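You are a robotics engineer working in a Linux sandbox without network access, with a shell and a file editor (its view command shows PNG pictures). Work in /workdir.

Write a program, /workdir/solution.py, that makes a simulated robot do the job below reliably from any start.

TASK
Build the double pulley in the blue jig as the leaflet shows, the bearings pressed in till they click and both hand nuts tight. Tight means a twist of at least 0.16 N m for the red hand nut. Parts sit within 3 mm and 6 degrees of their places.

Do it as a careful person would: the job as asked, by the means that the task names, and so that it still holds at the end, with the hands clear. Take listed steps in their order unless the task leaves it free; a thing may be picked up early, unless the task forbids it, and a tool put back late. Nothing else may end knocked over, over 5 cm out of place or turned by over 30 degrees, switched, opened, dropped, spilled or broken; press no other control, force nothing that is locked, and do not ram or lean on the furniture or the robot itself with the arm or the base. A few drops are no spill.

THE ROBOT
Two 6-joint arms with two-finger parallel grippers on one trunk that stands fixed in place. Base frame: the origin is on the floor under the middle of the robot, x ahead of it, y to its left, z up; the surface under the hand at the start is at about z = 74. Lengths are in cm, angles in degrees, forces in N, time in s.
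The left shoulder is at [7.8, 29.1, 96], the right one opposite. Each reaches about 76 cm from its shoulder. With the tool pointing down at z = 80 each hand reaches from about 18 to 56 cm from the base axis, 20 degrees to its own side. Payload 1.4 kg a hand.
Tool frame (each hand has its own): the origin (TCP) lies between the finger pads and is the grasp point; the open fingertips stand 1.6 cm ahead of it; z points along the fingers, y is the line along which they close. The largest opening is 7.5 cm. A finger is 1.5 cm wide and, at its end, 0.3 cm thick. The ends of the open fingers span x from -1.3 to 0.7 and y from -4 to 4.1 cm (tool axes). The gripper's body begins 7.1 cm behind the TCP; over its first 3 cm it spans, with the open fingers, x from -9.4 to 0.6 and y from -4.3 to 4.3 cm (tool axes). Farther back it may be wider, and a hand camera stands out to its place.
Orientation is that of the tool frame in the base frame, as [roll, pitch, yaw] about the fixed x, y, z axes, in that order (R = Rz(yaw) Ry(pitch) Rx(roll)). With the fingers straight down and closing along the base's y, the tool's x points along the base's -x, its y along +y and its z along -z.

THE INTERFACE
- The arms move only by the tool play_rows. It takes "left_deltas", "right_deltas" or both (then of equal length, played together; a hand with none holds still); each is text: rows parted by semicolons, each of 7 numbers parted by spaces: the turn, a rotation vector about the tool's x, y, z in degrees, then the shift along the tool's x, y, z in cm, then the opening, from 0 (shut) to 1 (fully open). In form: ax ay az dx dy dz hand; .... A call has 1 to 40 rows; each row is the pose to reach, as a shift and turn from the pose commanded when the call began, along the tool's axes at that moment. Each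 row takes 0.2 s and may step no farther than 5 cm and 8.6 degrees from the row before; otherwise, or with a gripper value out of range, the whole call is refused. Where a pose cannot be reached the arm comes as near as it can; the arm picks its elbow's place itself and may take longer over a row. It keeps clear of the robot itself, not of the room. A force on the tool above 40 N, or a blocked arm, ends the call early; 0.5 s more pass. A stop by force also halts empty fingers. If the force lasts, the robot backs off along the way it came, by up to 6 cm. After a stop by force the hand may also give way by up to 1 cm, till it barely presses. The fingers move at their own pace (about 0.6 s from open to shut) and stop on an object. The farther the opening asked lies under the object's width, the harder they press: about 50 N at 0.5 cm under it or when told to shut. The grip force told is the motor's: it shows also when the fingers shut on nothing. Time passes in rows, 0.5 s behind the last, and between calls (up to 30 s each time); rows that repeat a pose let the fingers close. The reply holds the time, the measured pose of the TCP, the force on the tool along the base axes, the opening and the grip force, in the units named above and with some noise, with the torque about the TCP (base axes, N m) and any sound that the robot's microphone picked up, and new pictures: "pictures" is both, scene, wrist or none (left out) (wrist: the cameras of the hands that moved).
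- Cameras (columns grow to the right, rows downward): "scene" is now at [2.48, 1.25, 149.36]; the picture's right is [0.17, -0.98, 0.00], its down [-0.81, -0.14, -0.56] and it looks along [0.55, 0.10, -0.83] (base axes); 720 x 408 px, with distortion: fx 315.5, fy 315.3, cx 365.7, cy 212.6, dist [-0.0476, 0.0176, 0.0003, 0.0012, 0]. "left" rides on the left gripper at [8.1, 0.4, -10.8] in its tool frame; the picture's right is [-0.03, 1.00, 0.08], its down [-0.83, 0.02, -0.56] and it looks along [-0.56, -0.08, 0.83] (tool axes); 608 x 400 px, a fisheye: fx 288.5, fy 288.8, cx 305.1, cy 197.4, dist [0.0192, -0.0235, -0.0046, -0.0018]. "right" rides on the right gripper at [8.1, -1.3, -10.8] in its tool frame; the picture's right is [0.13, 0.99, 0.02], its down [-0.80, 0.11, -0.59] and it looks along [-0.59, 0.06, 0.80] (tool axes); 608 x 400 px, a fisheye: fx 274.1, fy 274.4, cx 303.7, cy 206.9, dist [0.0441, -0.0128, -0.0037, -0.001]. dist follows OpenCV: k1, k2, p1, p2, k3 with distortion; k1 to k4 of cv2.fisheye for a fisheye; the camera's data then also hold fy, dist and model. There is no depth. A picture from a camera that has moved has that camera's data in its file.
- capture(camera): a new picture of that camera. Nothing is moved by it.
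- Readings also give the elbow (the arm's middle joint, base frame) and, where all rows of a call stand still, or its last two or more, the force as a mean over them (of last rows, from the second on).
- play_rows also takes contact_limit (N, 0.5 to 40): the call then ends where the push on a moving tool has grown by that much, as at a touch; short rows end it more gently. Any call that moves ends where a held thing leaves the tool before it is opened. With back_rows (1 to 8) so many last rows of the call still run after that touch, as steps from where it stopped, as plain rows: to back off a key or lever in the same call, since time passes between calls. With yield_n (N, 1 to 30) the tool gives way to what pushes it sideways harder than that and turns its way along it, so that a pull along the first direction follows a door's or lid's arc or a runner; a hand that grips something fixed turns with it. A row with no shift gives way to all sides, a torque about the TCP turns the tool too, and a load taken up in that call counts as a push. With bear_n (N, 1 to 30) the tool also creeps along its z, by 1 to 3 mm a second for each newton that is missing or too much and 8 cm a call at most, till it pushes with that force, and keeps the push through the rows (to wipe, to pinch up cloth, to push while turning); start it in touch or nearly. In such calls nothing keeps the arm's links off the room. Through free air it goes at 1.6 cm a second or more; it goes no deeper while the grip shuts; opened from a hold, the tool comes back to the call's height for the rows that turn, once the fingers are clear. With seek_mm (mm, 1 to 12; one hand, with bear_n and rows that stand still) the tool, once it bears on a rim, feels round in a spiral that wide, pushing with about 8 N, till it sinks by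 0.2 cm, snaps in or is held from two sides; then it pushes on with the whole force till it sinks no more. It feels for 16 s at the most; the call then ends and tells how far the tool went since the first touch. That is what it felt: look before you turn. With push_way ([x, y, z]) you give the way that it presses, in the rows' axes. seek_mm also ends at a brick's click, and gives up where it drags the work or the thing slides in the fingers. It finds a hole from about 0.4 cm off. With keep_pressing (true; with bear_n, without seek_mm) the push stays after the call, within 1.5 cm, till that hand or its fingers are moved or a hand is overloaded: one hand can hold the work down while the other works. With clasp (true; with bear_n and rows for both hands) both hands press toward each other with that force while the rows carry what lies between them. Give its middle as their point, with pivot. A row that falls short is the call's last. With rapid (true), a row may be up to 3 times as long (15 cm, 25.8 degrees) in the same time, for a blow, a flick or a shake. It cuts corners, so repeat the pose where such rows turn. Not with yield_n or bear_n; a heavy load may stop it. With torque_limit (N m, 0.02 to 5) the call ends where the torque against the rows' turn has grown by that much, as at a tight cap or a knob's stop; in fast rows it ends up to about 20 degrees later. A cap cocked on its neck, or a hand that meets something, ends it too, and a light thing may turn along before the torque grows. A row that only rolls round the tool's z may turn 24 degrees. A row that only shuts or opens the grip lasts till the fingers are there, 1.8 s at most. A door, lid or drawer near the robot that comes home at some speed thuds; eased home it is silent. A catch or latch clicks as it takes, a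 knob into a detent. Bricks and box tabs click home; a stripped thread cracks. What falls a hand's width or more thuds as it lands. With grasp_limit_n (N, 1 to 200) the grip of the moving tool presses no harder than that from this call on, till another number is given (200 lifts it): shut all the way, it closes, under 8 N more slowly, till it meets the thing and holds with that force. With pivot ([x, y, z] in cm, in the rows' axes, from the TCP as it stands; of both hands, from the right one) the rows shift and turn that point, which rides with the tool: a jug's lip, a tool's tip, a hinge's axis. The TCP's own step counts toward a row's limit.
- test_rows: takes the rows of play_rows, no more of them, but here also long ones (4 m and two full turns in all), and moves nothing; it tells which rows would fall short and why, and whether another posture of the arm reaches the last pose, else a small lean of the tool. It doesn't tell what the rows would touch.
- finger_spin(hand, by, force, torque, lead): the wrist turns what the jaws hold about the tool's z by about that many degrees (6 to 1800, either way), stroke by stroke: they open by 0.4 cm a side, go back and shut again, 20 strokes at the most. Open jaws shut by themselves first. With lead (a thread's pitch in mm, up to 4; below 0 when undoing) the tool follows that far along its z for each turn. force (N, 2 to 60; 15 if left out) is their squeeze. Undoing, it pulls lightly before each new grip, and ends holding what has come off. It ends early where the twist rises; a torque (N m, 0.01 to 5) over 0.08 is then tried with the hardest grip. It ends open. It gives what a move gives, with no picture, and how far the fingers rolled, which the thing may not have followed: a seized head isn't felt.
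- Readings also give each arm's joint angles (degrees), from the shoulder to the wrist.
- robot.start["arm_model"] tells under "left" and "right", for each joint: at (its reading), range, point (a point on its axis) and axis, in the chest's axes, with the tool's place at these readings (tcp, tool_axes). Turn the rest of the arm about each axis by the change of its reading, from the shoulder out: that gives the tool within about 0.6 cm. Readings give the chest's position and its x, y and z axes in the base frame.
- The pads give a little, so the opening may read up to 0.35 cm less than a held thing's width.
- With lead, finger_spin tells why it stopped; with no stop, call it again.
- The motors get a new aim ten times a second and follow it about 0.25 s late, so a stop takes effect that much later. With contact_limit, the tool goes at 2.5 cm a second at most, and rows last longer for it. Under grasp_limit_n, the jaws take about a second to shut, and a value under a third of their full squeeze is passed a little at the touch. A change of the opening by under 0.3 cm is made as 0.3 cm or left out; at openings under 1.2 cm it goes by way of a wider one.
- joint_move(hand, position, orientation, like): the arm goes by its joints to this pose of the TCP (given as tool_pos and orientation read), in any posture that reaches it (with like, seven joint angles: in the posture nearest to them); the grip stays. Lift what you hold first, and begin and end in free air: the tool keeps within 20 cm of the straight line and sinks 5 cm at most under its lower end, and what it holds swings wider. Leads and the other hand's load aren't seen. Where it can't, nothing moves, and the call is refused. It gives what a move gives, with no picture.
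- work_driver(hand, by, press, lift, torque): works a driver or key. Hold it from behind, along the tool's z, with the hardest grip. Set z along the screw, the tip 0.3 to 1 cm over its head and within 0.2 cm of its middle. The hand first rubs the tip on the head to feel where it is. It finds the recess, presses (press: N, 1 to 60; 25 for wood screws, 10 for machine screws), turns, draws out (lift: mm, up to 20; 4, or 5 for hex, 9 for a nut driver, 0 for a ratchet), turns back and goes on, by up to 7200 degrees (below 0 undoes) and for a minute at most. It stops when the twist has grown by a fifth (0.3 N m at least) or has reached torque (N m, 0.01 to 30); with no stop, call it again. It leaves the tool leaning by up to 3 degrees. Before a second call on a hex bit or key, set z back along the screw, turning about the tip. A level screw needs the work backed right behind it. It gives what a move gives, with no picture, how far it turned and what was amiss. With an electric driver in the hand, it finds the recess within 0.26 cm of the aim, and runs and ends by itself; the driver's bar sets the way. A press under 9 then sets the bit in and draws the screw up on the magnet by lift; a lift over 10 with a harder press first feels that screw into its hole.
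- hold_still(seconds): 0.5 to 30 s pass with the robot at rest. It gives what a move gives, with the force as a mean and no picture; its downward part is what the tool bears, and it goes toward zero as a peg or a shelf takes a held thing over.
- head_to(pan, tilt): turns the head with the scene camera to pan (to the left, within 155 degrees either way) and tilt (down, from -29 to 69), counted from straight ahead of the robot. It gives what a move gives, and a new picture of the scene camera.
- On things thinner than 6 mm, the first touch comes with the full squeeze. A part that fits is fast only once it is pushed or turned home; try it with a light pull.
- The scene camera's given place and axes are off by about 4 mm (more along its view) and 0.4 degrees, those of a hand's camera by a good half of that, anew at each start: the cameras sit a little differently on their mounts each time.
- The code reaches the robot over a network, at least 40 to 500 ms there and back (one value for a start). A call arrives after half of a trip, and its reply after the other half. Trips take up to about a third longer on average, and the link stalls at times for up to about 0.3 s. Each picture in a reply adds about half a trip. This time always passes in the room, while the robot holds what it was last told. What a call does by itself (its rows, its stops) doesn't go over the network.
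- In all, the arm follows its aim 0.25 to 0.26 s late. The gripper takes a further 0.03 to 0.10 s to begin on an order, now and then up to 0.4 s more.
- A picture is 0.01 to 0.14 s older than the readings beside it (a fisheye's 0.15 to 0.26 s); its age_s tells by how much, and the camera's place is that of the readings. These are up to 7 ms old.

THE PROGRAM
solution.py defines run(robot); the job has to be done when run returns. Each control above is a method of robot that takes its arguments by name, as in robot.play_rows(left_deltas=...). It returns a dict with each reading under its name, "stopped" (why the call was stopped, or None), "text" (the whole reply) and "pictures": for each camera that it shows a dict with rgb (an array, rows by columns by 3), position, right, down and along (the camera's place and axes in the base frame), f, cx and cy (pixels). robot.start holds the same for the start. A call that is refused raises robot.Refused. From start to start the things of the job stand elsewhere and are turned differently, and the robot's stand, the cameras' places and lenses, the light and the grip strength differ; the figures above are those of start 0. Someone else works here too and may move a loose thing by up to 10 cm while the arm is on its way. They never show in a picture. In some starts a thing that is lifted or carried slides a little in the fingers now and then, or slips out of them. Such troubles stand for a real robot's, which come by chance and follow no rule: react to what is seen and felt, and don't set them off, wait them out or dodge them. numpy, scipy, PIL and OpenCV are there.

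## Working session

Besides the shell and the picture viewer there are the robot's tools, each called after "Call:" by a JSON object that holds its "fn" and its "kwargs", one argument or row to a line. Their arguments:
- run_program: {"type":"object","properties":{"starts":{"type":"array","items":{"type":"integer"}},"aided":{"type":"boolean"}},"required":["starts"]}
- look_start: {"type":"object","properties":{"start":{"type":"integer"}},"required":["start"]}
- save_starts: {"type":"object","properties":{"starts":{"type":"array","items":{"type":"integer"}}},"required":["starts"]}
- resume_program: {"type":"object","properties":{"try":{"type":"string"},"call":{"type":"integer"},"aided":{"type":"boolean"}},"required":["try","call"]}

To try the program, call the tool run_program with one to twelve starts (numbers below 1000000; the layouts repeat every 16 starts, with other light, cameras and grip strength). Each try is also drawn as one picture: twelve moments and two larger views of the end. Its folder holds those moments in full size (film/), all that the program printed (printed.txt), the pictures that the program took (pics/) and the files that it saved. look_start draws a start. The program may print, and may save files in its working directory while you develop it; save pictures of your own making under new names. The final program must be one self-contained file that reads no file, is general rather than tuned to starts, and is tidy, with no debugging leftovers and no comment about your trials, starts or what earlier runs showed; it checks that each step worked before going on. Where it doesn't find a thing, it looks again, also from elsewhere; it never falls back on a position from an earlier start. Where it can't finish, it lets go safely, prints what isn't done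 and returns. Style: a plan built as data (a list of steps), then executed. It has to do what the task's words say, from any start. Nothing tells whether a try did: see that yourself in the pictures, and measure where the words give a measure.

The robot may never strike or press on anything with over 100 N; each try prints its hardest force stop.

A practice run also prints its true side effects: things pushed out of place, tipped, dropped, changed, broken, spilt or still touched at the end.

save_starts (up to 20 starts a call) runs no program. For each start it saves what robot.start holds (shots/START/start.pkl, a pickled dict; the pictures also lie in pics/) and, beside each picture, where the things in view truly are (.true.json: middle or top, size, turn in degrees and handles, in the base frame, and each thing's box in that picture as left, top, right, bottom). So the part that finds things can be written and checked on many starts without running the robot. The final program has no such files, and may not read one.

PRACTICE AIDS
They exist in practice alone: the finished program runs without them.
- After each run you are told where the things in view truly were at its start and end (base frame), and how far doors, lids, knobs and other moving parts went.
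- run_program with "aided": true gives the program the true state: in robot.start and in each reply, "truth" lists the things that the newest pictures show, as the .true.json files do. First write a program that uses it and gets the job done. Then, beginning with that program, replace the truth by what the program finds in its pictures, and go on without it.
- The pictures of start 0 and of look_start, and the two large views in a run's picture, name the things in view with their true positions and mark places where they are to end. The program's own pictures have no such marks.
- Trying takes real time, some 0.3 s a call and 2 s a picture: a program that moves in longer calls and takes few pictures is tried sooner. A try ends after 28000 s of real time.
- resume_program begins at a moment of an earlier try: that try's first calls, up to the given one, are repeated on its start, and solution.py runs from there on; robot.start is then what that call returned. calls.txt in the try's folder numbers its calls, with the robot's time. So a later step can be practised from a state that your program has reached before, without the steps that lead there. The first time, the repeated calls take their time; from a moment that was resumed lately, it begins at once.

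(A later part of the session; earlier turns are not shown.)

```bash
cd /workdir && cat src/j_workplace.py src/m_plan.py
```

```text
# --------------------------------------------------------------------------------------
# The workplace: what lies where, and the looking around that keeps this up to date.
# --------------------------------------------------------------------------------------

PARTS = [PLATE, GUARD, COVER] + 2 * [BUSH, WHEEL, BEARING, SPACER, NUT]


class Workplace:
    def __init__(self, body):
        self.body, self.belief = body, body.belief
        self.jig, self.parts = self.belief.add(JIG), [self.belief.add(kind) for kind in PARTS]
        self.area = BEFORE_ROBOT  # the cells where parts may lie
        self.to_leaflet = None  # for each cell, how far it lies before the leaflet's foot
        self.rest = None  # the pose of the rest on which the drilled plate waits
        self.failed = []  # the tool poses with which the present step has been tried in vain

    def loose(self, kind=None):
        return [thing for thing in self.parts if thing.carrier is None and kind in (None, thing.kind)]

    def at_hand(self, kind):
        return [thing for thing in self.loose(kind) if not thing.missing]

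    def overview(self, pan):
        for arm in self.body.arms.values():
            arm.park()
        self.body.call("head_to", pan=pan, tilt=58)
        return View(self.body, "scene")

    def outlook(self, side, bearing, radius):
        """A view from a hand's camera, from high up."""
        position = (SHOULDERS[side] + turn(Z, bearing) @ X * radius) * [1, 1, 0] + (self.belief.table + 22) * Z
        self.body.use(side).travel(pose(position, tool_axes(bearing, 15)), FULL_OPENING)
        return View(self.body, side)

    def survey(self):
        """Find the jig, the table's edges and the parts, and learn how each arm misreads itself."""
        for pan in (0, -25, 25):
            if self.jig.missing:
                self.chart_table(Chart(self.overview(pan), BEFORE_ROBOT))
        if self.jig.missing:
            raise Setback("the jig is nowhere to be seen")
        for side, shoulder in SHOULDERS.items():
            bearing = heading(self.belief.place(self.jig)[:3, 3] - shoulder)
            self.outlook(side, bearing, 30).align()
            view = self.outlook(side, bearing + shoulder[1], 34)
            view.track_all()
            self.review(view, afresh=(BEARING, SPACER))

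    def chart_table(self, chart):
        chart.find(self.jig)
        if self.jig.missing:
            return
        jig = self.belief.relative(self.jig, None).place
        along, behind, _ = np.moveaxis(apply(inverse(jig), GROUND) * np.sign(jig[0, 1]), -1, 0)
        chart.area = chart.table_top(fringe=0) & (np.hypot(along, behind) < 55) & (np.abs(GROUND[..., 1]) < 72)
        chart.find_missing()
        top = chart.table_top(fringe=5)
        leaflet = ~top & (behind > 8) & (np.abs(along) < 32)
        self.area, self.to_leaflet = top & (np.hypot(along, behind) < 62), depth_in(~leaflet) - depth_in(leaflet)

    def review(self, view, afresh=()):
        """Search a picture for the loose things that are not where they were, and for all of some kinds."""
        for thing in self.loose():
            if view.shows(thing) or view.misses(thing):
                thing.missing = thing.kind in afresh or not view.shows(thing)
        if any(thing.missing for thing in self.parts):
            Chart(view, self.area).find_missing()
        for cover in self.loose(COVER):
            if not cover.missing and self.belief.relative(cover, None).place[2, 3] > 0.7:
                self.rest = self.belief.relative(cover, None).place

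    def lookouts(self, near):
        """Views in which to search: first of the place where a thing was last, then of everywhere."""
        if near is not None:
            side = min(SHOULDERS, key=lambda side: np.linalg.norm(near - SHOULDERS[side]))
            offset = near - SHOULDERS[side]
            for back in (20, 12):
                yield self.outlook(side, heading(offset), max(np.hypot(*offset[:2]) - back, 22))
        yield self.overview(heading(self.belief.place(self.jig)[:3, 3]))
        for side, radius, bearing in itertools.product(SHOULDERS, (24, 40), (-50, -20, 10, 40)):
            yield self.outlook(side, bearing * np.sign(SHOULDERS[side][1]), radius)

    def hunt(self, thing):
        """Find a thing again, wherever and however it lies."""
        near = None if thing.local is None else self.belief.place(thing)[:3, 3]
        thing.local, thing.missing, examined = None, True, []
        for index, view in enumerate(self.lookouts(near)):
            view.track_all()
            points = list(Chart(view, self.area).blobs(thing.kind))
            self.review(view, afresh=(BEARING, SPACER) if index > 2 else ())
            if not thing.missing:
                points.insert(0, apply(self.belief.place(thing), thing.kind.middle))
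            for point in points:
                if all(np.linalg.norm(point - other) > 2 for other in examined):
                    examined.append(point)
                    if self.examine(thing, point):
                        return
                thing.local, thing.missing = None, True
        raise Setback(f"no {thing.kind.name} is to be seen")

    def examine(self, thing, point):
        """Look at a point closely from several sides. Returns whether a thing is there, and takes in how it lies."""
        kind, belief, thing.local, thing.missing = thing.kind, self.belief, None, True
        side, tools = Planner(self).viewpoints(point, kind)
        if not tools:
            return False
        arm, views = self.body.use(side), []
        for tool in tools:
            arm.travel(tool, FULL_OPENING)
            arm.glide(tool, stride=1.0)
            views.append(View(self.body, side))
            views[-1].track_all()
            views[-1].keep()
        quality, place = self.best_lie(thing, point, views)
        if quality < 0.4:
            return False
        place = inverse(belief.place(None)) @ place
        if tilt(place) < 12 and place[2, 3] < 0.4:
            belief.lay(thing, pose(place[:3, 3] * [1, 1, 0], turn(Z, heading(place[:3, 0]))))
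        else:
            belief.toss(thing, place, 4)
        views[-1].kept, thing.missing = None, False
        views[-1].track(thing)
        return True

    def best_lie(self, thing, point, views):
        """The pose near a point, any way up, at which a thing shows best in several views, and how well it does."""
        kind, scale = thing.kind, self.belief.scale
        places = lying_poses(kind, point, [Chart(view, self.area) for view in views], scale)[:24]
        places.append(pose(point * [1, 1, 0] + self.belief.table * Z))
        for count in (5, 1):
            trials = sorted((self.trial(thing, place, views) for place in places), key=lambda trial: -trial[0])[:count]
            places = [place @ over for _, place in trials for over in (np.eye(4), pose(kind.height * scale * Z, turn(X, 180)))]
        return trials[0][0], min(places, key=tilt) if kind.reversible else places[0]

    def trial(self, thing, place, views):
        """How well a thing shows in several views once it is fitted near a pose, and its fitted pose."""
        with self.belief.supposing():
            self.belief.toss(thing, inverse(self.belief.place(None)) @ place, 20 / (1 + thing.kind.reach / 2))
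            for view in views:
                self.belief.unsettle(thing, spread(0.12, 0.08, 0.3, 0.3))
                view.track(thing)
            sightings = [view.seen[thing] for view in views if view.seen[thing]]
            quality = sum(seen.quality * seen.count for seen in sightings) / (sum(seen.count for seen in sightings) + 40)
            return quality, self.belief.place(thing)

    def strays(self):
        """The loose things that lie askew, or on the jig."""
        def astray(place):
            on_jig = (np.abs(apply(inverse(self.belief.place(self.jig)), place[:3, 3])[:2]) < JIG.outline.max(axis=0)).all()
            return tilt(place) > 8 or on_jig
        return [thing for thing in self.at_hand(None) if astray(self.belief.place(thing))]

    def supply(self, kind):
        """The loose things of a kind whose place is known; if there is none, one is searched for."""
        if not self.at_hand(kind):
            self.hunt(self.loose(kind)[0])
        return self.at_hand(kind)


# --------------------------------------------------------------------------------------
# The plan, in the leaflet's order.
# --------------------------------------------------------------------------------------

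TRIES = 7


@dataclass
class Step:
    text: str
    action: object
    arguments: tuple = ()


def build_plan():
    def on_both_studs(text, action, *arguments):
        return [Step(text.format(name), action, (*arguments, stud)) for name, stud in (("first", 1), ("second", -1))]

    return [
        Step("find the jig and the parts", Fitter.survey),
        Step("bring out the parts that lie behind the jig", Fitter.gather),
        Step("lay the studded plate in the jig", Fitter.fit, (PLATE, 0)),
        Step("stand the guard on its pins", Fitter.fit, (GUARD, 0)),
        *on_both_studs("put the {} bush on", Fitter.fit, BUSH),
        *on_both_studs("put the {} wheel on", Fitter.fit, WHEEL),
        *on_both_studs("put the {} bearing on", Fitter.fit, BEARING),
        *on_both_studs("press the {} bearing in till it clicks", Fitter.press),
        *on_both_studs("put the {} spacer on", Fitter.fit, SPACER),
        Step("lay the drilled plate on", Fitter.fit, (COVER, 0)),
        *on_both_studs("put the {} hand nut on", Fitter.fit, NUT),
        *on_both_studs("tighten the {} hand nut", Fitter.tighten),
        Step("make sure that the first hand nut is still tight", Fitter.tighten, (1,)),
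        Step("take the hands away", Fitter.withdraw),
    ]


def carry_out(fitter, step):
    """Try a step until it works, beginning each try with empty hands. Returns whether it did."""
    fitter.tried = []
    for _ in range(TRIES):
        try:
            fitter.let_go()
            fitter.workplace.failed = list(fitter.tried)
            step.action(fitter, *step.arguments)
            return True
        except Setback as setback:
            print(f"To {step.text}: {setback}.")
    return False


def run(robot):
    fitter, plan = Fitter(robot), build_plan()
    for index, step in enumerate(plan):
        if not carry_out(fitter, step):
            carry_out(fitter, plan[-1])
            print("Not done:", "; ".join(left.text for left in plan[index:-1] or plan[-1:]) + ".")
            return
    print("The pulley is built.")
```

```bash
cd /workdir && cat src/l_skills.py
```

```text
# --------------------------------------------------------------------------------------
# Handling the parts.
# --------------------------------------------------------------------------------------


@dataclass
class Seat:
    """Where a part belongs. Heights are those of its foot over the studded plate's."""
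    height: float
    mouths: tuple  # the heights at which it has to find a pin or a rim on its way down
    lean: float  # how far it may seem to lean when it lies right
    play: float = 0.6  # how far aside it can be once it is past a mouth
    short: float = 0.0  # how far short of its end it may stay till it is pressed


SEATS = {
    PLATE: Seat(0.0, (0.52,), lean=1.4, play=0.3),
    GUARD: Seat(PLATE_TOP, (2.05,), lean=5),
    BUSH: Seat(PLATE_TOP, (STUD_TOP,), lean=10),
    WHEEL: Seat(1.2, (STUD_TOP, 2.55), lean=5),
    BEARING: Seat(2.65, (STUD_TOP,), lean=14, short=0.65),
    SPACER: Seat(3.65, (STUD_TOP,), lean=14),
    COVER: Seat(4.65, (STUD_TOP,), lean=3),
    NUT: Seat(6.0, (STUD_TOP,), lean=8),
}
NUT_HOME, THREAD = 5.05, 0.15
SNUG, TIGHT = 0.12, 0.4  # twists in N m; the second is the 0.16 asked for and an allowance for the joints' friction
ON_BEARING = Grip(BEARING.height, 0.0, 1.4)
IN_FINGERS = np.r_[0.02, 0.01, 0.02, np.radians([0.4, 1.0, 0.4])]


class Fitter:
    def __init__(self, robot):
        self.body = Body(robot)
        self.belief, self.workplace = self.body.belief, Workplace(self.body)
        self.fitted, self.clicked, self.snug, self.tried = {}, set(), set(), []

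    # Looking.

    def watch(self, arm, thing, stir=spread(0.04, 0.0, 0.0, 0.6)):
        view = View(self.body, arm.side)
        view.follow(thing, stir)
        return view

    def watch_load(self, arm):
        """Make sure that the held thing is still there, and see how it sits in the fingers."""
        if not self.holds(arm):
            raise Setback(f"the {arm.held.kind.name} slipped out of the fingers")
        View(self.body, arm.side).follow(arm.held, IN_FINGERS, arm.place @ pose(PINCH))

    @staticmethod
    def holds(arm):
        return arm.held is not None and arm.opening > arm.held_width - 0.45

    def survey(self):
        self.workplace.survey()

    # Taking and leaving.

    def take(self, carry):
        thing, arm, name = carry.thing, self.body.use(carry.side), carry.thing.kind.name
        planned = self.belief.place(thing) @ carry.hold
        self.tried.append(planned)
        arm.travel(planned, carry.grip.gap)
        self.workplace.review(self.watch(arm, thing))
        if thing.missing or np.abs(difference(self.belief.place(thing) @ carry.hold, planned) / spread(1.5, 1.5, 15, 15)).max() > 1:
            raise Setback(f"the {name} is not where it was")
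        self.close_in(arm, thing, carry.hold)
        self.grasp(arm, thing, carry.grip)
        arm.glide(arm.within_reach(shifted(arm.place, 3 * Z)), stride=0.7)
        self.watch_load(arm)
        return arm

    def close_in(self, arm, thing, hold):
        """Bring the open fingers down around a thing, checking the way by eye."""
        place = self.belief.relative(thing, None).place
        tips = apply(place @ hold, FINGERTIPS)[:, 2].min()
        hold = inverse(place) @ shifted(place @ hold, max(0.1 - tips, 0) * Z)
        held_up = np.clip(0.25 - tips, 0, 0.15)  # the table may stop the fingertips so much short
        height = clearance = apply(place, thing.kind.rims * self.belief.scale)[:, 2].max() - tips + 0.9
        for attempt in range(9):
            arm.glide(shifted(self.belief.place(thing) @ hold, height * Z), stride=1.0 if height else 0.5)
            if self.watch(arm, thing).misses(thing) and height:
                thing.missing = True
                raise Setback(f"the {thing.kind.name} does not show between the fingers")
            error = difference(arm.place, self.belief.place(thing) @ hold)[:3]
            error[2] -= np.clip(error[2], 0, held_up)
            if not height and np.abs(error).max() < 0.13 + 0.02 * attempt:
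                return
            blocked = np.abs(error[:2]).max() > 0.35 + 0.05 * attempt if height else error[2] > 0.6
            height = clearance if blocked else 0.0
        raise Setback(f"the fingers do not get round the {thing.kind.name}")

    def grasp(self, arm, thing, grip):
        arm.shut()
        if abs(arm.opening - grip.width * self.belief.scale) > 0.35:
            width = arm.opening
            arm.open(grip.gap)
            raise Setback(f"the fingers shut to {width:.1f} cm, which does not suit the {thing.kind.name}")
        load = self.belief.relative(thing, arm.side)
        skew = wrapped(heading(inverse(load.place)[:3, 1]) - 90, 180) * any(grip.skews)
        self.belief.put(thing, arm.side, load @ Estimate(pose(axes=turn(Z, skew))))
        arm.held, arm.grip, arm.held_width, pinch = thing, grip, arm.opening, pose(apply(arm.place, PINCH))
        self.belief.unsettle(thing, spread(0.12, 0.02, 0.7, 3.0), pinch)
        View(self.body, arm.side).follow(thing, spread(0.03, 0.01, 0.3, 1.2), pinch)

    def release(self, arm):
        thing = arm.held
        self.belief.hand_over(thing, None)
        arm.open(arm.grip.gap)
        return thing

    def set_down(self, arm, place):
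        arm.travel(place @ inverse(arm.load))
        for height, stride in ((1.2, 1.0), (-0.1, 0.25)):
            self.watch_load(arm)
            arm.glide(shifted(place @ inverse(arm.load), height * Z), stride)
        self.release(arm)
        arm.rise()

    def move_over(self, carry):
        """Stand a thing at another place on the table."""
        arm, thing = self.take(carry), carry.thing
        _, place = Planner(self.workplace).leave(arm, carry.goal, lift=2.5)
        self.set_down(arm, place)
        self.belief.lay(thing, pose(self.belief.place(thing)[:3, 3] * [1, 1, 0], place[:3, :3]))
        self.workplace.review(self.watch(arm, thing))

    def stand_up_strays(self):
        """Bring whatever has fallen back upright on the table. From upside down, that takes two turns."""
        for _ in range(5):
            strays = self.workplace.strays()
            if not strays:
                return
            carry = Planner(self.workplace).righting(strays[0])
            if carry.cost > UNFIT:
                carry.thing.missing = True
                raise Setback(f"no hand can get at the fallen {carry.thing.kind.name}")
            self.take(carry)
            self.let_go()
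        if self.workplace.strays():
            raise Setback("a fallen part does not stand up")

    def gather(self):
        """Move the parts that the pulley would later bar the hand from."""
        self.stand_up_strays()
        for thing in self.workplace.loose():
            if thing.missing or thing.kind is PLATE:
                continue
            now, later = Planner(self.workplace), Planner(self.workplace, finished=True)
            place = self.belief.place(thing)
            if later.carry(thing, place, place).cost > now.carry(thing, place, place).cost + 12:
                carry = now.relay(thing, self.seat(thing.kind, 0), later)
                if carry.cost < UNFIT:
                    self.move_over(carry)

    # Fitting.

    @property
    def base(self):
        return self.fitted.get((PLATE, 0), self.workplace.jig)

    def seat_estimate(self, kind, stud, height=None):
        height = (SEATS[kind].height if height is None else height) + (FLOOR if self.base.kind is JIG else 0)
        return self.belief.frame(self.base) @ self.belief.scaled(pose([stud * STUD, 0, height]))

    def seat(self, kind, stud, height=None):
        return self.seat_estimate(kind, stud, height).place

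    def landing(self, kind, stud):
        return self.seat(kind, stud, SEATS[kind].height + SEATS[kind].short)

    def fetch(self, kind, stud):
        """Get a part of a kind into a hand that can bring it to its seat, if need be by way of the table."""
        for _ in range(4):
            self.stand_up_strays()
            things = self.workplace.supply(kind)
            if self.workplace.strays():
                continue
            planner, seat = Planner(self.workplace), self.landing(kind, stud)
            direct = min((planner.carry(thing, self.belief.place(thing), seat) for thing in things), key=lambda c: c.cost)
            relay = planner.relay(direct.thing, seat, planner)
            if min(direct.cost, relay.cost) > UNFIT:
                direct.thing.missing = True
                raise Setback(f"no hand can get at the {kind.name}")
            if direct.cost <= relay.cost:
                return self.take(direct)
            self.move_over(relay)
        raise Setback(f"the {kind.name} does not come within reach")

    def fit(self, kind, stud):
        """Put a part of a kind on its seat: on one of the studs (1 or -1) or midway between them (0)."""
        arm = self.fetch(kind, stud)
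        thing, seat = arm.held, SEATS[kind]
        cost, landing = Planner(self.workplace).leave(arm, self.landing(kind, stud), lift=7)
        if cost > UNFIT:
            raise Setback(f"the {kind.name} sits badly in the fingers")
        turned = inverse(self.landing(kind, stud)) @ landing

        def goal(height):
            return self.seat(kind, stud, height) @ turned

        self.tried.append(landing @ inverse(arm.load))
        arm.travel(landing @ inverse(arm.load))
        self.watch_load(arm)
        for mouth in seat.mouths:
            self.enter(arm, goal, mouth, np.clip(mouth - seat.height, 0.45, 1.0))
        self.slide_down(arm, goal, seat.height + seat.short)
        if kind is NUT:
            arm.orbit(arm.place, goal(seat.height)[:3, 3], -30 * eased(10), push=1.5)
        self.release(arm)
        self.confirm(arm, thing, stud, seat.short)

    def offset(self, thing, goal):
        return difference(self.belief.place(thing), goal)

    def enter(self, arm, goal, mouth, depth):
        """Lower the held thing so deep past a height at which it has to find a pin or a rim."""
        thing, seat, drift = arm.held, SEATS[arm.held.kind], np.zeros(3)

        def lower():
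            arm.glide(shifted(goal(mouth - depth), -drift) @ inverse(arm.load), stride=0.15)

        def passed():
            self.watch_base(arm)
            offset = self.offset(thing, goal(mouth))
            return offset[2] < -depth / 2 and np.abs(offset[:2]).max() < seat.play

        for attempt in range(5):
            for _ in range(3):
                arm.glide(goal(mouth + 0.65) @ inverse(arm.load))
                self.watch_base(arm)
                if np.abs(self.offset(thing, goal(mouth))[:2]).max() < 0.25:
                    break
            lower()
            if passed():
                return
            miss = self.offset(thing, goal(mouth))[:3]
            drift += miss * [1, 1, 0] / (attempt + 2)
            if abs(miss[2]) < depth / 2 and thing.kind is not PLATE:
                resting = self.seat_estimate(thing.kind, 0, mouth - 0.04).inverse() @ self.belief.frame(thing)
                self.belief.settle(resting, spread(np.inf, 0.08, np.inf, np.inf))
            level = mouth + self.offset(thing, goal(mouth))[2] - 0.15 * depth
            arm.rub(goal(level) @ inverse(arm.load), push=1.0 + depth, radius=0.35 + 0.07 * attempt,
                    twist=min(12 / thing.kind.reach, 5) if thing.kind.period == 180 else 0)
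            if passed():
                return
            if self.offset(thing, goal(level))[2] < 0:
                lower()
                if passed():
                    return
        raise Setback(f"the {thing.kind.name} does not go on")

    def stir_base(self):
        """Allow for the play that the studded plate has in the jig."""
        if self.base.kind is PLATE:
            self.belief.unsettle(self.base, spread(0.05, 0, 0, 0.35))

    def watch_base(self, arm):
        self.stir_base()
        self.watch_load(arm)

    def slide_down(self, arm, goal, height):
        """Lower the held thing along its pin. If it binds because the fingers hold it askew, it will sink once they open."""
        arm.glide(goal(height) @ inverse(arm.load), stride=0.3)
        for push in (2.0, 4.0):
            self.watch_base(arm)
            short = self.offset(arm.held, goal(height))[2]
            if short < 0.35:
                return
            arm.rub(goal(height + short - 0.35) @ inverse(arm.load), push, radius=0.15, twist=0, turns=2)

    def confirm(self, arm, thing, stud, short=0.0):
        """Rise, see that a thing lies on its seat or at most so far short of it, and count it as fitted."""
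        turned = Estimate(pose(axes=turn(Z, heading(self.belief.relative(thing, self.base).place[:3, 0]))))
        self.belief.put(thing, thing.carrier, self.belief.frame(thing.carrier).inverse() @ self.seat_estimate(thing.kind, stud) @ turned)
        self.belief.unsettle(thing, spread(0.1, 0.2 + short / 3, 1.5 + 5 * short, 1.5))
        arm.rise()
        self.stir_base()
        shown = self.watch(arm, thing, spread(0.03, 0.05, 0.4, 0.5)).shows(thing)
        seated = (self.seat_estimate(thing.kind, stud) @ turned).inverse() @ self.belief.frame(thing)
        if not shown or (np.abs(seated.place[:3, 3]) > 0.27 + short * Z).any() or tilt(seated.place) > SEATS[thing.kind].lean:
            thing.missing = thing.carrier is None
            raise Setback(f"the {thing.kind.name} does not lie on its seat")
        self.belief.settle(seated, spread(0.2 if thing.kind is PLATE else 0.05, (0.1 if thing.kind is NUT else 0.04) + short, 0.4 + 20 * short, np.inf))
        self.belief.hand_over(thing, self.base)
        self.fitted[thing.kind, stud] = thing

    # Pressing the bearings in.

    def press(self, stud):
        """Push a bearing down, with a fingertip on either side of the stud, until it clicks."""
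        bearing, tip = self.fitted[BEARING, stud], FINGERTIPS[0] - 0.15 * X
        _, side, pitch, yaw = Planner(self.workplace).sweep(self.belief.place(bearing), ON_BEARING, 0)
        arm, axes = self.body.use(side), tool_axes(yaw, pitch)

        def over(height):
            foot = self.belief.relative(bearing, self.base).place[2, 3] / self.belief.scale
            return pose(self.seat(BEARING, stud, foot + BEARING.height)[:3, 3] + height * Z - axes @ tip, axes)

        self.tried.append(over(0))
        arm.travel(over(0), 2.8)
        for force in (8, 40):
            if stud not in self.clicked:
                self.straddle(arm, bearing, over)
                if arm.push(tip, force):
                    self.clicked.add(stud)
                arm.open(2.8)
        if stud not in self.clicked:
            raise Setback("the bearing did not click")
        self.confirm(arm, bearing, stud)

    def straddle(self, arm, bearing, over):
        """Set the fingertips on a bearing; `over` gives the tool's pose for a height above it."""
        def look():
            self.watch(arm, bearing, spread(0.005, 0.04, 0.5, 0))
            return np.abs(difference(arm.place, over(0))[:3])

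        look()
        for attempt in range(5):
            arm.glide(over(0.6), stride=0.7)
            if look()[:2].max() < 0.3 + 0.1 * attempt:
                arm.gap = ON_BEARING.gap
                arm.glide(over(-0.1), stride=0.15)
                if (look() / [1, 1, 2]).max() < 0.16 + 0.04 * attempt:
                    return
        raise Setback("the fingertips do not get on the bearing")

    # Screwing the nuts down.

    def tighten(self, stud):
        """Screw a hand nut down stroke by stroke: briskly while it runs free, then with feeling."""
        nut, grip = self.fitted[NUT, stud], GRIPS[NUT][0]
        planner, place = Planner(self.workplace), self.belief.place(nut)
        span = 144 if planner.sweep(place, grip, 144)[0] < planner.sweep(place, grip, 72)[0] + 4 else 72
        _, side, pitch, first = planner.sweep(place, grip, span)
        arm = self.body.use(side)

        def axis():
            return self.belief.place(nut)[:3, 3]

        def hold(yaw):
            return pose(axis()) @ grip.hold(self.belief.scale, yaw, pitch)

        def aligned():
            return first - 28 + wrapped(heading(self.belief.place(nut)[:3, 0]) - first + 28, NUT.period)

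        self.tried.append(hold(aligned()))
        arm.travel(hold(aligned()), grip.gap)
        for _ in range(3600 // span):
            self.watch(arm, nut, spread(0.01, 0.03, 0.1, 1.5))
            for _ in range(3):
                arm.glide(hold(aligned()))
                if np.abs(difference(arm.place, hold(aligned()))[:3]).max() < 0.25:
                    break
            yaw = aligned()
            arm.shut()
            if abs(arm.opening - grip.width * self.belief.scale) > 0.35:
                raise Setback("the fingers missed the hand nut")
            before = arm.place
            tight = self.stroke(arm, nut, hold(yaw), yaw - first + span)
            by = np.degrees(difference(arm.place, before)[5])
            screwed = Estimate(pose(by / 360 * THREAD * Z, turn(Z, by)))
            self.belief.put(nut, self.base, self.belief.relative(nut, self.base) @ screwed)
            self.stir_base()
            arm.open(grip.gap)
            if tight:
                arm.rise()
                self.watch(arm, nut, spread(0.01, 0.03, 0.1, 3))
                if self.belief.relative(nut, self.base).place[2, 3] > (NUT_HOME + 0.25) * self.belief.scale:
                    raise Setback("the hand nut jams above the plate")
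                return
            back = aligned() - yaw - by
            arm.orbit(hold(yaw + by), axis(), back * np.r_[eased(int(abs(back) / 5.2) + 1), 1])
        raise Setback("the hand nut does not get tight")

    def stroke(self, arm, nut, start, room):
        """Turn the gripped nut clockwise by about as much as there is room. Returns whether it is tight."""
        axis, idle, stopped = self.belief.place(nut)[:3, 3], max(arm.twist, 0), None
        if nut in self.snug:
            for by in np.arange(1.5, min(room + 10, 36), 1.5):
                if arm.orbit(start, axis, [-by], push=3.0):
                    raise Setback("the hand was stopped at the hand nut")
                if arm.twist - idle > TIGHT:
                    return True
        else:
            stopped = arm.orbit(start, axis, -np.arange(4, room + 2, 4), push=2.5, torque_limit=0.2)
        (self.snug.add if stopped or arm.twist - idle > SNUG else self.snug.discard)(nut)
        return False

    # Ending.

    def let_go(self):
        """Leave both hands empty and clear of everything."""
        for arm in self.body.arms.values():
            thing = arm.held
            if self.holds(arm):
                self.set_down(arm, Planner(self.workplace).resting(arm))
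            elif thing:
                self.release(arm)
            elif not arm.gap:
                arm.open(arm.opening + 2)
            arm.rise()
            if thing:
                self.workplace.hunt(thing)

    def withdraw(self):
        for arm in self.body.arms.values():
            arm.park()
```

```bash
cd /workdir && cat src/k_planner.py src/i_search.py
```

```text
# --------------------------------------------------------------------------------------
# Choosing an arm and a hold. Every choice has a cost, and the cheapest is taken.
# --------------------------------------------------------------------------------------

UNFIT = 60.0  # from this cost on, a choice is not to be tried
PITCHES = np.arange(0, 51, 5)
LOW_PITCHES = (-30, 48)  # between these the hand clears the table while its fingertips touch it


@dataclass(eq=False)
class Grip:
    """A way to take a part: with the fingertips so far above its foot, at a spot of this width."""
    low: float
    width: float
    gap: float
    yaws: tuple = (0,)
    rolls: tuple = (0,)
    along: float = 0.0
    steepest: float = 50.0  # at a greater pitch the camera sees the part's seat too flat
    skews: tuple = (0,)  # turns by which the fingers may come askew; shutting them turns the part straight
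    leeway: float = 0.35  # how far from the width the shut fingers may stop

    def hold(self, scale, yaw, pitch, roll=0.0):
        """The tool's pose in the part's frame."""
        axes = turn(Z, yaw) @ turn(X, roll) @ tool_axes(0, pitch)
        height = self.low * scale - ((FINGERTIPS - PINCH) @ axes[2]).min() - self.width / 2 * abs(axes[2, 1])
        return pose([self.along * scale, 0, height] - axes @ PINCH, axes)


GRIPS = {
    PLATE: [Grip(2.6, 0.9, 4.0, yaws=tuple(range(0, 360, 15)), along=STUD, steepest=30)],
    GUARD: [Grip(2.7, 1.35, 3.5, yaws=(90,)), Grip(2.7, 4.15, 6.0)],
    BUSH: [Grip(1.15, 1.62, 3.5)],
    WHEEL: [Grip(0.4, 6.9, FULL_OPENING)],
    BEARING: [Grip(0.3, 2.45, 4.0)],
    SPACER: [Grip(0.3, 1.78, 3.5)],
    COVER: [Grip(-0.05, 4.32, 5.7, rolls=(-4, 0, 4)),
            Grip(-0.05, 4.32, 7.0, rolls=(-4, 0, 4), skews=(-28, -20, -10, 10, 20, 28))],
    NUT: [Grip(1.13, 3.9, 6.0)],
}


def hand_spheres(gap):
    """Spheres that fill the fingers, the gripper, the wrist and the camera, as rows of centre and radius."""
    rows = [[8.4, 0, -11.4, 2.3], [-4.4, 0, -16.6, 4.5], [-4.4, 0, -24, 5]]
    rows += [[x, 3.0 * side, -9.8, 3.0] for x in (-6.5, -2.3) for side in BOTH]
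    for z, count in ((1.45, 2), (0.8, 3), (0, 3), (-1, 4), (-2, 4), (-3.2, 4), (-5, 5)):
        radius = np.interp(z, FINGER_FRONT[4:, 1], FINGER_FRONT[4:, 0]) / 2
        front = np.interp(z, FINGER_PAD[3:, 1], FINGER_PAD[3:, 0])
        rows += [[x, side * (gap / 2 + radius), z, radius]
                 for x in np.linspace(front + radius, FINGER_PAD[0, 0] - radius, count) for side in BOTH]
    return np.array(rows)


@dataclass
class Block:
    """An obstacle: a box around a pose, with its upright edges rounded."""
    place: np.ndarray
    half: np.ndarray
    corner: float = 0.0

    def distance(self, points):
        beyond = np.abs(apply(inverse(self.place), points)) - self.half + [self.corner, self.corner, 0]
        aside = np.linalg.norm(np.maximum(beyond[..., :2], 0), axis=-1) + np.minimum(beyond[..., :2].max(axis=-1), 0)
        both = np.stack([aside - self.corner, beyond[..., 2]])
        return np.linalg.norm(np.maximum(both, 0), axis=0) + np.minimum(both.max(axis=0), 0)


ROBOT_SHELF = Block(pose([0, 0, 85]), np.array([18, 42, 15]))


@dataclass
class Carry:
    """How to bring a thing to a pose with one hand."""
    cost: float
    thing: Thing
    side: str = None
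    grip: Grip = None
    hold: np.ndarray = None
    goal: np.ndarray = None


class Planner:
    """Rates tool poses in the workplace as it is now, or with the finished pulley in the jig."""

    def __init__(self, workplace, finished=False):
        self.workplace, self.belief, self.rated = workplace, workplace.belief, {}
        self.blocks, scale = [ROBOT_SHELF], self.belief.scale
        for thing in self.belief.known():
            for prism in thing.kind.prisms if thing.carrier not in SHOULDERS else []:
                half = np.r_[np.ptp(prism.loops[0], axis=0), prism.high - prism.low] / 2 * scale
                corner = half[:2].min() * (len(prism.loops[0]) > 16)
                self.blocks.append(Block(self.belief.place(thing) @ pose(prism.centre * scale), half, corner))
        if workplace.rest is not None:
            self.blocks.append(Block(self.belief.place(None) @ workplace.rest @ pose(-0.9 * Z), np.array([5.5, 4, 0.4]), 3))
        if finished:
            self.blocks.append(Block(self.belief.place(workplace.jig) @ pose(4.7 * Z), np.array([8.1, 3.5, 4.7]), 3.5))

    def awkwardness(self, side, tools):
        """The cost of the arm's posture at tool poses: near its joints' ends, or stretched."""
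        angles = self.belief.angles_for(side, tools)
        margin = joint_margin(angles)
        return (np.maximum(14 - margin, 0) ** 2 / 25 + np.maximum(58 - angles[:, 2], 0) ** 2 / 120
                + np.maximum(38 - angles[:, 2], 0) ** 2 / 4 + (angles[:, 5] / 90) ** 2 + UNFIT * (margin < 1.5))

    def crowding(self, tools, gap):
        """The cost of what the hand comes near at tool poses."""
        spheres = hand_spheres(gap)
        centres, radii = spheres[:, :3] @ tools[:, :3, :3].transpose(0, 2, 1) + tools[:, None, :3, 3], spheres[:, 3]
        heights = centres[..., 2] - self.belief.table
        distances = [0.87 * self.workplace.to_leaflet[cells(centres)] + 0.45 * heights, heights + 9 * (spheres[:, 2] > 0.5)]
        distances += [block.distance(centres) for block in self.blocks if block.distance(tools[0, :3, 3]) < 22]
        wanted = np.clip(radii, 0.7, 1.5)
        lacks = np.array([np.maximum(1 - (distance - radii) / wanted, 0).max(axis=1) for distance in distances])
        return (2 * lacks ** 2 + 40 * np.maximum(lacks - 1, 0)).sum(axis=0)

    def staleness(self, tools):
        """The cost of being like a tool pose that was tried in vain."""
        gaps = (tools[:, None] - np.reshape(self.workplace.failed, (-1, 4, 4))) / [0.4, 0.4, 0.4, 4]
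        return 4 * np.exp(-np.square(gaps).sum(axis=(2, 3))).sum(axis=1)

    def costs(self, side, tools, gap, lift):
        """The cost of working at tool poses and of rising from them by so much."""
        flat = tools.reshape(-1, 4, 4)
        costs = np.maximum(self.awkwardness(side, flat), self.awkwardness(side, pose(lift * Z) @ flat))
        costs += ((pitch_of(flat) - 15) / 20) ** 2 + (np.degrees(flat[:, 2, 1]) / 4) ** 2 + self.staleness(flat)
        if (costs < UNFIT).any():
            costs[costs < UNFIT] += self.crowding(flat[costs < UNFIT], gap)
        return costs.reshape(tools.shape[:-2])

    def rate(self, side, kind, grip, place, skews=(0,)):
        """All holds of a grip, and their costs with the part at a pose. Holds in a column are alike for the part."""
        key = side, grip, place.tobytes(), skews
        if key not in self.rated:
            turns = np.array(list(itertools.product(range(0, 360, kind.period or 15), skews)))
            holds = [grip.hold(self.belief.scale, *angles) for angles in itertools.product(grip.yaws, PITCHES, grip.rolls)]
            holds = np.array([pose(axes=turn(Z, angle)) @ holds for angle in turns.sum(axis=1)])
            if np.linalg.norm((place - self.belief.place(self.workplace.jig))[:2, 3]) < 6:
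                costs = 2 * self.costs(side, place @ holds, grip.gap, lift=7) + np.maximum(pitch_of(holds) - grip.steepest, 0)
            else:
                costs = self.costs(side, place @ holds, grip.gap, lift=2.5)
            self.rated[key] = holds, costs + 0.35 * np.abs(turns[:, 1:])
        return self.rated[key]

    def carry(self, thing, start, goal):
        """The best way to bring a thing from one pose to another with one hand."""
        options = []
        for side, grip in itertools.product(SHOULDERS, GRIPS[thing.kind]):
            holds, taking = self.rate(side, thing.kind, grip, start, grip.skews)
            totals = taking + self.rate(side, thing.kind, grip, goal)[1].min(axis=0)
            options.append(Carry(totals.min(), thing, side, grip, holds[np.unravel_index(totals.argmin(), totals.shape)], goal))
        return min(options, key=lambda option: option.cost)

    def leave(self, arm, place, lift):
        """The cost and the best of the poses that look the same as a given one, for the thing in a hand."""
        places = np.array([place @ pose(axes=turn(Z, yaw)) for yaw in range(0, 360, arm.held.kind.period or 10)])
        costs = self.costs(arm.side, places @ inverse(arm.load), arm.grip.gap, lift)
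        return costs.min(), places[costs.argmin()]

    def free_points(self, kind):
        """Points on the bare table, spread over the arms' reach, with room for a part and the fingers."""
        points = GROUND[::6, ::6] + (self.belief.table + 0.5) * Z
        inland = depth_in(self.workplace.area)[::6, ::6]
        room = np.min([inland, *(block.distance(points) for block in self.blocks)], axis=0)
        merit = np.minimum(room - kind.reach, 4) + ramp(inland, 0, 10) - np.linalg.norm((points[..., :2] - [38, 0]) / [15, 30], axis=-1)
        merit[room < min(kind.reach + 1, room.max())] = -np.inf
        for _ in range(10):
            point = points[np.unravel_index(merit.argmax(), merit.shape)]
            if np.isfinite(merit.max()):
                yield point - 0.5 * Z
            merit[np.linalg.norm(points - point, axis=-1) < 7] = -np.inf

    def relay(self, thing, goal, later):
        """The best first leg of a way that leads by a place on the table; `later` rates taking it up again."""
        options = [Carry(np.inf, thing)]
        for point, yaw in itertools.product(later.free_points(thing.kind), range(0, thing.kind.period or 1, 30)):
            place = pose(point, turn(Z, yaw))
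            options.append(self.carry(thing, self.belief.place(thing), place))
            options[-1].cost += max(self.carry(thing, place, goal).cost, later.carry(thing, place, place).cost / 2)
            options[-1].cost += 4 + 5 * thing.kind.raised
        return min(options, key=lambda option: option.cost)

    def righting(self, thing):
        """The best way to take a thing that lies askew: if it can be, so that the hand can then turn it upright."""
        kind, place, options = thing.kind, self.belief.place(thing), [Carry(np.inf, thing)]
        ways = [(grip, pose(np.array([grip.along, 0, grip.low + 0.7]) * self.belief.scale)) for grip in GRIPS[kind]]
        if kind.reach < 5:
            ways.append((Grip(0, kind.height, kind.height + 2), pose(kind.middle * self.belief.scale, turn(X, 90))))
        for side, (grip, spot) in itertools.product(SHOULDERS, ways):
            yaws = {sum(turns) % 360 for turns in itertools.product(grip.yaws, range(0, 360, kind.period or 10), (0, 180))}
            holds = np.array([spot @ pose(axes=tool_axes(0, pitch)) @ pose(-PINCH) for pitch in range(-180, 180, 4)])
            holds = np.vstack([pose(spot[:3, 3], turn(Z, yaw)) @ pose(-spot[:3, 3]) @ holds for yaw in yaws])
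            holds = holds[(place @ holds)[:, 2, 2] < -0.6]
            if len(holds):
                beyond = pitch_of(holds) - np.clip(pitch_of(holds), *LOW_PITCHES)
                lean = np.degrees(np.arccos(np.cos(np.radians(beyond)) * spot[2, 2]))
                costs = self.costs(side, place @ holds, grip.gap, lift=2.5) + 0.35 * (lean - max(tilt(place) - 90, 0))
                loose = replace(grip, skews=(0,), leeway=min(0.7 * grip.width, 1.2))
                options.append(Carry(costs.min(), thing, side, loose, holds[costs.argmin()], place))
        return min(options, key=lambda option: option.cost)

    def resting(self, arm):
        """The best pose in which to lay the held thing on the table, as nearly upright as the hand can turn it.
        If that leaves it on its side, it is laid where a hand can take it for the next turn."""
        kind, load, scale, options = arm.held.kind, arm.load, self.belief.scale, []
        upright, spare = pitch_of(inverse(load)), 4.5 * max(apply(inverse(load), PINCH)[2] - 1.2, 0)
        pitch = np.clip(upright, LOW_PITCHES[0] - spare, LOW_PITCHES[1] + spare)
        axes = tool_axes(0, pitch)
        lowest = (np.vstack([apply(load, kind.rims * scale), FINGERTIPS]) @ axes[2]).min()
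        tool = pose(-(axes @ apply(load, kind.middle * scale)) * [1, 1, 0] - lowest * Z, axes)
        retake = tool if tilt(tool @ load) < 30 else pose(tool[:3, 3], tool_axes(heading(-(tool @ load)[:3, 2]), 45))
        for point in self.free_points(kind):
            spots = np.array([pose(point, turn(Z, yaw)) for yaw in range(0, 360, 15)])
            later = np.min([self.costs(side, spots @ retake, arm.grip.gap, lift=2.5) for side in SHOULDERS], axis=0)
            costs = self.costs(arm.side, spots @ tool, arm.grip.gap, lift=2.5) + np.minimum(later, 30) + 0.3 * len(options)
            options.append((costs.min(), spots[costs.argmin()] @ tool @ load))
        return min(options, key=lambda option: option[0])[1]

    def viewpoints(self, point, kind):
        """An arm, and tool poses from which its camera sees a thing at a point from near by and from different sides."""
        yaws, stances = np.arange(0, 360, 15), [(20, 0, 4), (20, 0, 8), (30, 7, 5), (35, 14, 7)]
        tools = np.array([[pose(point, turn(Z, yaw)) @ pose([-back, 0, kind.reach + up], tool_axes(0, pitch))
                           for pitch, back, up in stances] for yaw in yaws])
        side, chosen = min(SHOULDERS, key=lambda side: np.linalg.norm(point - SHOULDERS[side])), []
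        costs = self.costs(side, tools, FULL_OPENING, lift=2.5) + 1.5 * np.arange(len(stances))
        while len(chosen) < 3 and costs.min() < UNFIT:
            best = np.unravel_index(costs.argmin(), costs.shape)
            chosen.append(tools[best])
            costs += 20 * ramp(np.abs(wrapped(yaws - yaws[best[0]])), 60, 0)[:, None]
        return side, chosen

    def sweep(self, place, grip, span):
        """The cost, arm, pitch and first yaw with which a hand best goes clockwise round a part by a span."""
        options, yaws = [], np.arange(-180, 180, 12)
        for side, pitch in itertools.product(SHOULDERS, (5, 10, 15, 20, 25, 30)):
            holds = np.array([grip.hold(self.belief.scale, yaw, pitch) for yaw in yaws])
            costs = self.costs(side, pose(place[:3, 3]) @ holds, grip.gap, lift=1)
            worst = np.max([np.roll(costs, shift) for shift in range(span // 12 + 1)], axis=0)
            options.append((worst.min(), side, pitch, yaws[worst.argmin()]))
        return min(options)


# --------------------------------------------------------------------------------------
# Searching a picture for things whose place is not known.
# --------------------------------------------------------------------------------------

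CELL = 0.25
GROUND = np.stack(np.meshgrid(np.arange(10, 96, CELL), np.arange(-85, 75, CELL), 0, indexing="ij"), axis=-1)[:, :, 0]
BEFORE_ROBOT = (np.abs(GROUND[..., :2] - [52, -5]) < [18, 45]).all(axis=-1)


def blurred(image, width):
    return cv2.GaussianBlur(np.asarray(image, np.float32), (0, 0), width / CELL)


def depth_in(mask):
    """How far each cell lies inside a region of the ground."""
    return CELL * cv2.distanceTransform(mask.astype(np.uint8), cv2.DIST_L2, 5)


def cells(points):
    index = np.round((points[..., :2] - GROUND[0, 0, :2]) / CELL).astype(int)
    return tuple(np.moveaxis(np.clip(index, 0, np.array(GROUND.shape[:2]) - 1), -1, 0))


def ramp(values, zero, one):
    return np.clip((values - zero) / (one - zero), 0, 1)


def stencils(kind, yaw):
    """Weights for the mean over a kind's footprint, and for that over a ring around it."""
    outline = kind.outline @ turn(Z, yaw)[:2, :2].T / CELL
    half = int(np.abs(outline).max() + 3 / CELL)
    inside = cv2.fillPoly(np.zeros((2 * half + 1,) * 2, np.uint8), [np.int32(16 * (outline[:, ::-1] + half))], 1, shift=4)
    ring = np.abs(depth_in(inside == 0) - 0.9 - 0.35 * kind.waist) < 0.4
    return np.float32(inside / inside.sum()), np.float32(ring / ring.sum())


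class Chart:
    """A picture laid out flat on the table top, with its colours measured against the bare table's."""

    def __init__(self, view, area):
        self.view, self.belief, self.area, self.eye = view, view.belief, area, view.eye().place
        points = apply(inverse(self.eye), GROUND + self.belief.table * Z)
        pixels, self.rays = view.picture.project(points), unit(points)
        self.shown = view.picture.contains(pixels) & (points[..., 2] > 0) & (self.rays @ self.eye[2, :3] < -0.35)
        self.hide(view.gripper())
        known = view.solids([thing for thing in self.belief.things if not thing.missing])
        distance, _, material, _ = cast(known, self.rays.reshape(-1, 3))
        self.distance = np.minimum(distance.reshape(self.shown.shape), np.linalg.norm(points, axis=-1))
        self.backdrop = np.where(self.shown, material.reshape(self.shown.shape), -1)
        self.hide(known)
        colours = np.log(view.picture.colours(pixels) + 15)
        red, green, blue = np.moveaxis(colours - self.table_colours(colours), -1, 0)
        light, red, yellow = (red + green + blue) / 3, red - green, green - blue
        tint = np.hypot(red, yellow)
        self.bare = (blurred(tint, 0.3) < 0.05) & (np.abs(light + 0.17) < 0.25) & self.shown
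        dark = ramp(light, -0.2, -0.45) * ramp(tint, 0.35, 0.25)
        grey = ramp(red - yellow + 0.2 * np.maximum(light, 0), 0.04, 0.09) * ramp(tint, 0.35, 0.25)
        steel = grey * ramp(light, -0.9, -0.7)
        self.hues = {
            BLUE: ramp(-red - yellow, 0.15, 0.4),
            RED: ramp(red - 0.3 * yellow, 0.25, 0.6),
            ORANGE: ramp(red, 0.15, 0.35) * ramp(yellow, 0.0, 0.15),
            BRASS: ramp(yellow, 0.06, 0.2) * ramp(red - yellow, 0.15, 0.0),
            BLACK: dark * grey, STEEL: steel, WHITE: steel,
        }
        self.cues = {
            JIG: self.hues[BLUE], WHEEL: dark, NUT: self.hues[RED], GUARD: self.hues[ORANGE],
            PLATE: steel, COVER: steel, BUSH: self.hues[BRASS],
            BEARING: ramp(red, 0.03, 0.15) * ramp(blurred(red - yellow, 0.6), -0.02, 0.03),
            SPACER: ramp(np.maximum(light + red - yellow, np.abs(light - blurred(light, 1))), 0.04, 0.15) * ramp(tint, 0.3, 0.15),
        }

    def table_colours(self, colours):
        """The colour that bare table has, or would have, in each cell: that of the large even patches near by."""
        changes = np.linalg.norm(np.gradient(blurred(colours, 0.3), axis=(0, 1)), axis=(0, 3))
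        even = self.shown & (changes < 3.5 * np.percentile(np.r_[changes[self.shown & self.area], 0], 30))
        count, patches = cv2.connectedComponents(cv2.erode(np.uint8(even), None), connectivity=4)
        within = np.bincount(patches[self.area & (patches > 0)], minlength=count)
        plain = (within == within.max()) | (within > np.maximum(100 / CELL ** 2, 0.6 * np.bincount(patches.ravel())))
        sums = np.dstack([colours, np.ones(patches.shape)]) * plain[patches, None]
        sums = blurred(sums, 3.0) + 0.01 * sums.mean(axis=(0, 1))
        return sums[..., :3] / sums[..., 3:]

    def covered(self, solids):
        return (cast(solids, self.rays.reshape(-1, 3))[1] >= 0).reshape(self.shown.shape)

    def hide(self, solids):
        self.shown &= depth_in(~self.covered(solids)) > 0.3

    def table_top(self, fringe):
        """The bare table and what lies on it, without the floor or anything large, nor the fringe of these."""
        strange = ~self.bare & self.shown
        large = depth_in(depth_in(strange) < 7) < 7.5
        for _ in range(int(fringe / CELL)):
            large |= strange & (depth_in(~large) < 1.5 * CELL)
        _, regions = cv2.connectedComponents(np.uint8(~large & (depth_in(~self.bare) < 12)))
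        return regions == 1 + np.bincount(regions[self.area & self.bare], minlength=2)[1:].argmax()

    def against(self, kind):
        """What speaks against a kind when it shows around it: its own colour, or for small parts anything at all."""
        return np.float32(self.shown * np.maximum(self.cues[kind], 1.3 * ~self.bare * (kind.reach < 1.5)))

    def spots(self, kind):
        """The few poses on the table at which the colours suit a kind best."""
        yaws, cue = np.arange(0, kind.period or 1, 10), np.float32(self.cues[kind] * self.shown)
        scores = np.array([cv2.filter2D(cue, -1, footprint) - 0.7 * cv2.filter2D(self.against(kind), -1, ring)
                           for footprint, ring in (stencils(kind, yaw) for yaw in yaws)])
        best = blurred(scores.max(axis=0), 0.1 + 0.15 * kind.waist ** 2) * self.area
        eye = self.eye[:3, 3] - self.belief.table * Z
        for _ in range(4):
            cell = np.unravel_index(best.argmax(), best.shape)
            if best[cell] < 0.2:
                return
            for height in {0, kind.raised}:
                position = GROUND[cell] + (eye - GROUND[cell]) * (height + kind.waist) / eye[2] - kind.waist * Z
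                for yaw in [yaws[scores[(..., *cell)].argmax()]] if kind.reach > 5 else yaws[::2]:
                    yield pose(position, turn(Z, yaw))
            best[np.linalg.norm(GROUND - GROUND[cell], axis=-1) < 1 + min(kind.reach, 3)] = 0

    def merit(self, thing, spot):
        """How well a thing, fitted near a spot, explains the edges and the colours there."""
        with self.belief.supposing():
            self.belief.lay(thing, spot)
            self.view.track(thing)
            away = depth_in(~self.covered(self.view.solids([thing])))
        inside, ring, sighting = away == 0, np.abs(away - 0.8) < 0.4, self.view.seen[thing]
        colours = ((self.cues[thing.kind] * self.shown * self.area)[inside].sum() / (1 + (0.3 + 0.7 * self.shown)[inside].sum())
                   - self.against(thing.kind)[ring].sum() / (1 + self.shown[ring].sum()))
        edges = (sighting.quality * sighting.count + 0.4 * 30) / (sighting.count + 30) if sighting else 0.3
        return min(colours, 0.65) + edges

    def find(self, thing):
        """Put a missing thing where it shows best, if it shows well enough anywhere."""
        spots = list(self.spots(thing.kind))
        merits = [self.merit(thing, spot) for spot in spots]
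        self.view.seen[thing] = None
        if spots and max(merits) > (0.85 if thing.kind.faint and thing.kind.reach < 2 else 1.05):
            self.belief.lay(thing, spots[np.argmax(merits)])
            self.view.track(thing)
            self.hide(self.view.solids([thing]))
            thing.missing = False

    def find_missing(self):
        for kind in self.cues:
            for thing in self.belief.things:
                if thing.kind is kind and thing.missing:
                    self.find(thing)

    def likeness(self, kind):
        """How far each cell shows a kind's materials, be it before the jig or the pulley; NaN where there is no telling."""
        own = [prism.material for prism in kind.prisms]
        alike = (np.linalg.norm(TINTS[:, None] - TINTS[own], axis=-1) < 0.15) & ((SHADES[:, None] < 0) == (SHADES[own] < 0))
        telling = np.isin(self.backdrop, [TABLE, *np.flatnonzero(~alike.any(axis=1))])
        unchanged = sum(self.hues[material] * (depth_in(self.backdrop != material) < 0.5) for material in (BLUE, BLACK))
        likeness = np.max([self.hues[material] for material in own], axis=0) * np.maximum(1 - unchanged, 0)
        return np.where(depth_in(telling) > 0.3, likeness, np.nan)

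    def blobs(self, kind):
        """The few points at which something unknown has a kind's colours and about its size."""
        likeness, size = np.nan_to_num(self.likeness(kind)), min(kind.reach, 2.5)
        scores = (blurred(likeness, 0.5 * size) - blurred(likeness, 1.5 * size)) * (self.area | (self.backdrop > TABLE))
        for _ in range(2):
            cell = np.unravel_index(scores.argmax(), scores.shape)
            if scores[cell] > 0.2:
                yield apply(self.eye, self.rays[cell] * (self.distance[cell] - 0.7 * size))
            scores[np.linalg.norm(GROUND - GROUND[cell], axis=-1) < 2 + kind.reach] = 0

    def overlap(self, likeness, rims):
        """For many sets of a thing's rim points: how far the likeness is high at them, and low just outside."""
        eye, ways = self.eye[:3, 3], circle(1.0)[::2]
        flat = (eye + (rims - eye) * (eye[2] - self.belief.table) / np.maximum(eye[2] - rims[..., 2:], 1))[..., :2]
        outside = np.take_along_axis(flat, (flat @ ways.T).argmax(axis=1)[..., None], axis=1) + 0.3 * ways
        in_front = np.linalg.norm(rims - eye, axis=-1) < self.distance[cells(flat)] + 0.3
        return np.where(in_front, np.minimum(likeness[cells(flat)], 0.7), 0.25).mean(axis=1) - likeness[cells(outside)].mean(axis=1)


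def lying_poses(kind, point, charts, scale):
    """Poses near a point, any way up, at which a kind covers its colours in several charts; the best first."""
    likenesses = [blurred(np.nan_to_num(chart.likeness(kind), nan=0.3), 0.25 + 0.05 * kind.reach) for chart in charts]
    rims, random, count = (kind.rims - kind.middle) * scale, np.random.default_rng(0), 80
    middles, axes = np.tile(point, (count, 1)), Rotation.from_quat(random.normal(size=(count, 4))).as_matrix()
    scores = np.full(count, -np.inf)
    for stride in np.geomspace(1.0, 0.05, 250):
        steps = stride * random.normal(size=(2, count, 3))
        moved, turned = middles + steps[0], Rotation.from_rotvec(steps[1] / 2).as_matrix() @ axes
        points = moved[:, None] + rims @ turned.transpose(0, 2, 1)
        trial = np.mean([chart.overlap(likeness, points) for chart, likeness in zip(charts, likenesses)], axis=0)
        trial -= 0.05 * np.square(moved - point).sum(axis=1) / (1 + kind.reach) ** 2
        better = trial > scores
        scores[better], middles[better], axes[better] = trial[better], moved[better], turned[better]
    return [pose(middles[index], axes[index]) @ pose(-kind.middle * scale) for index in np.argsort(-scores)]
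```

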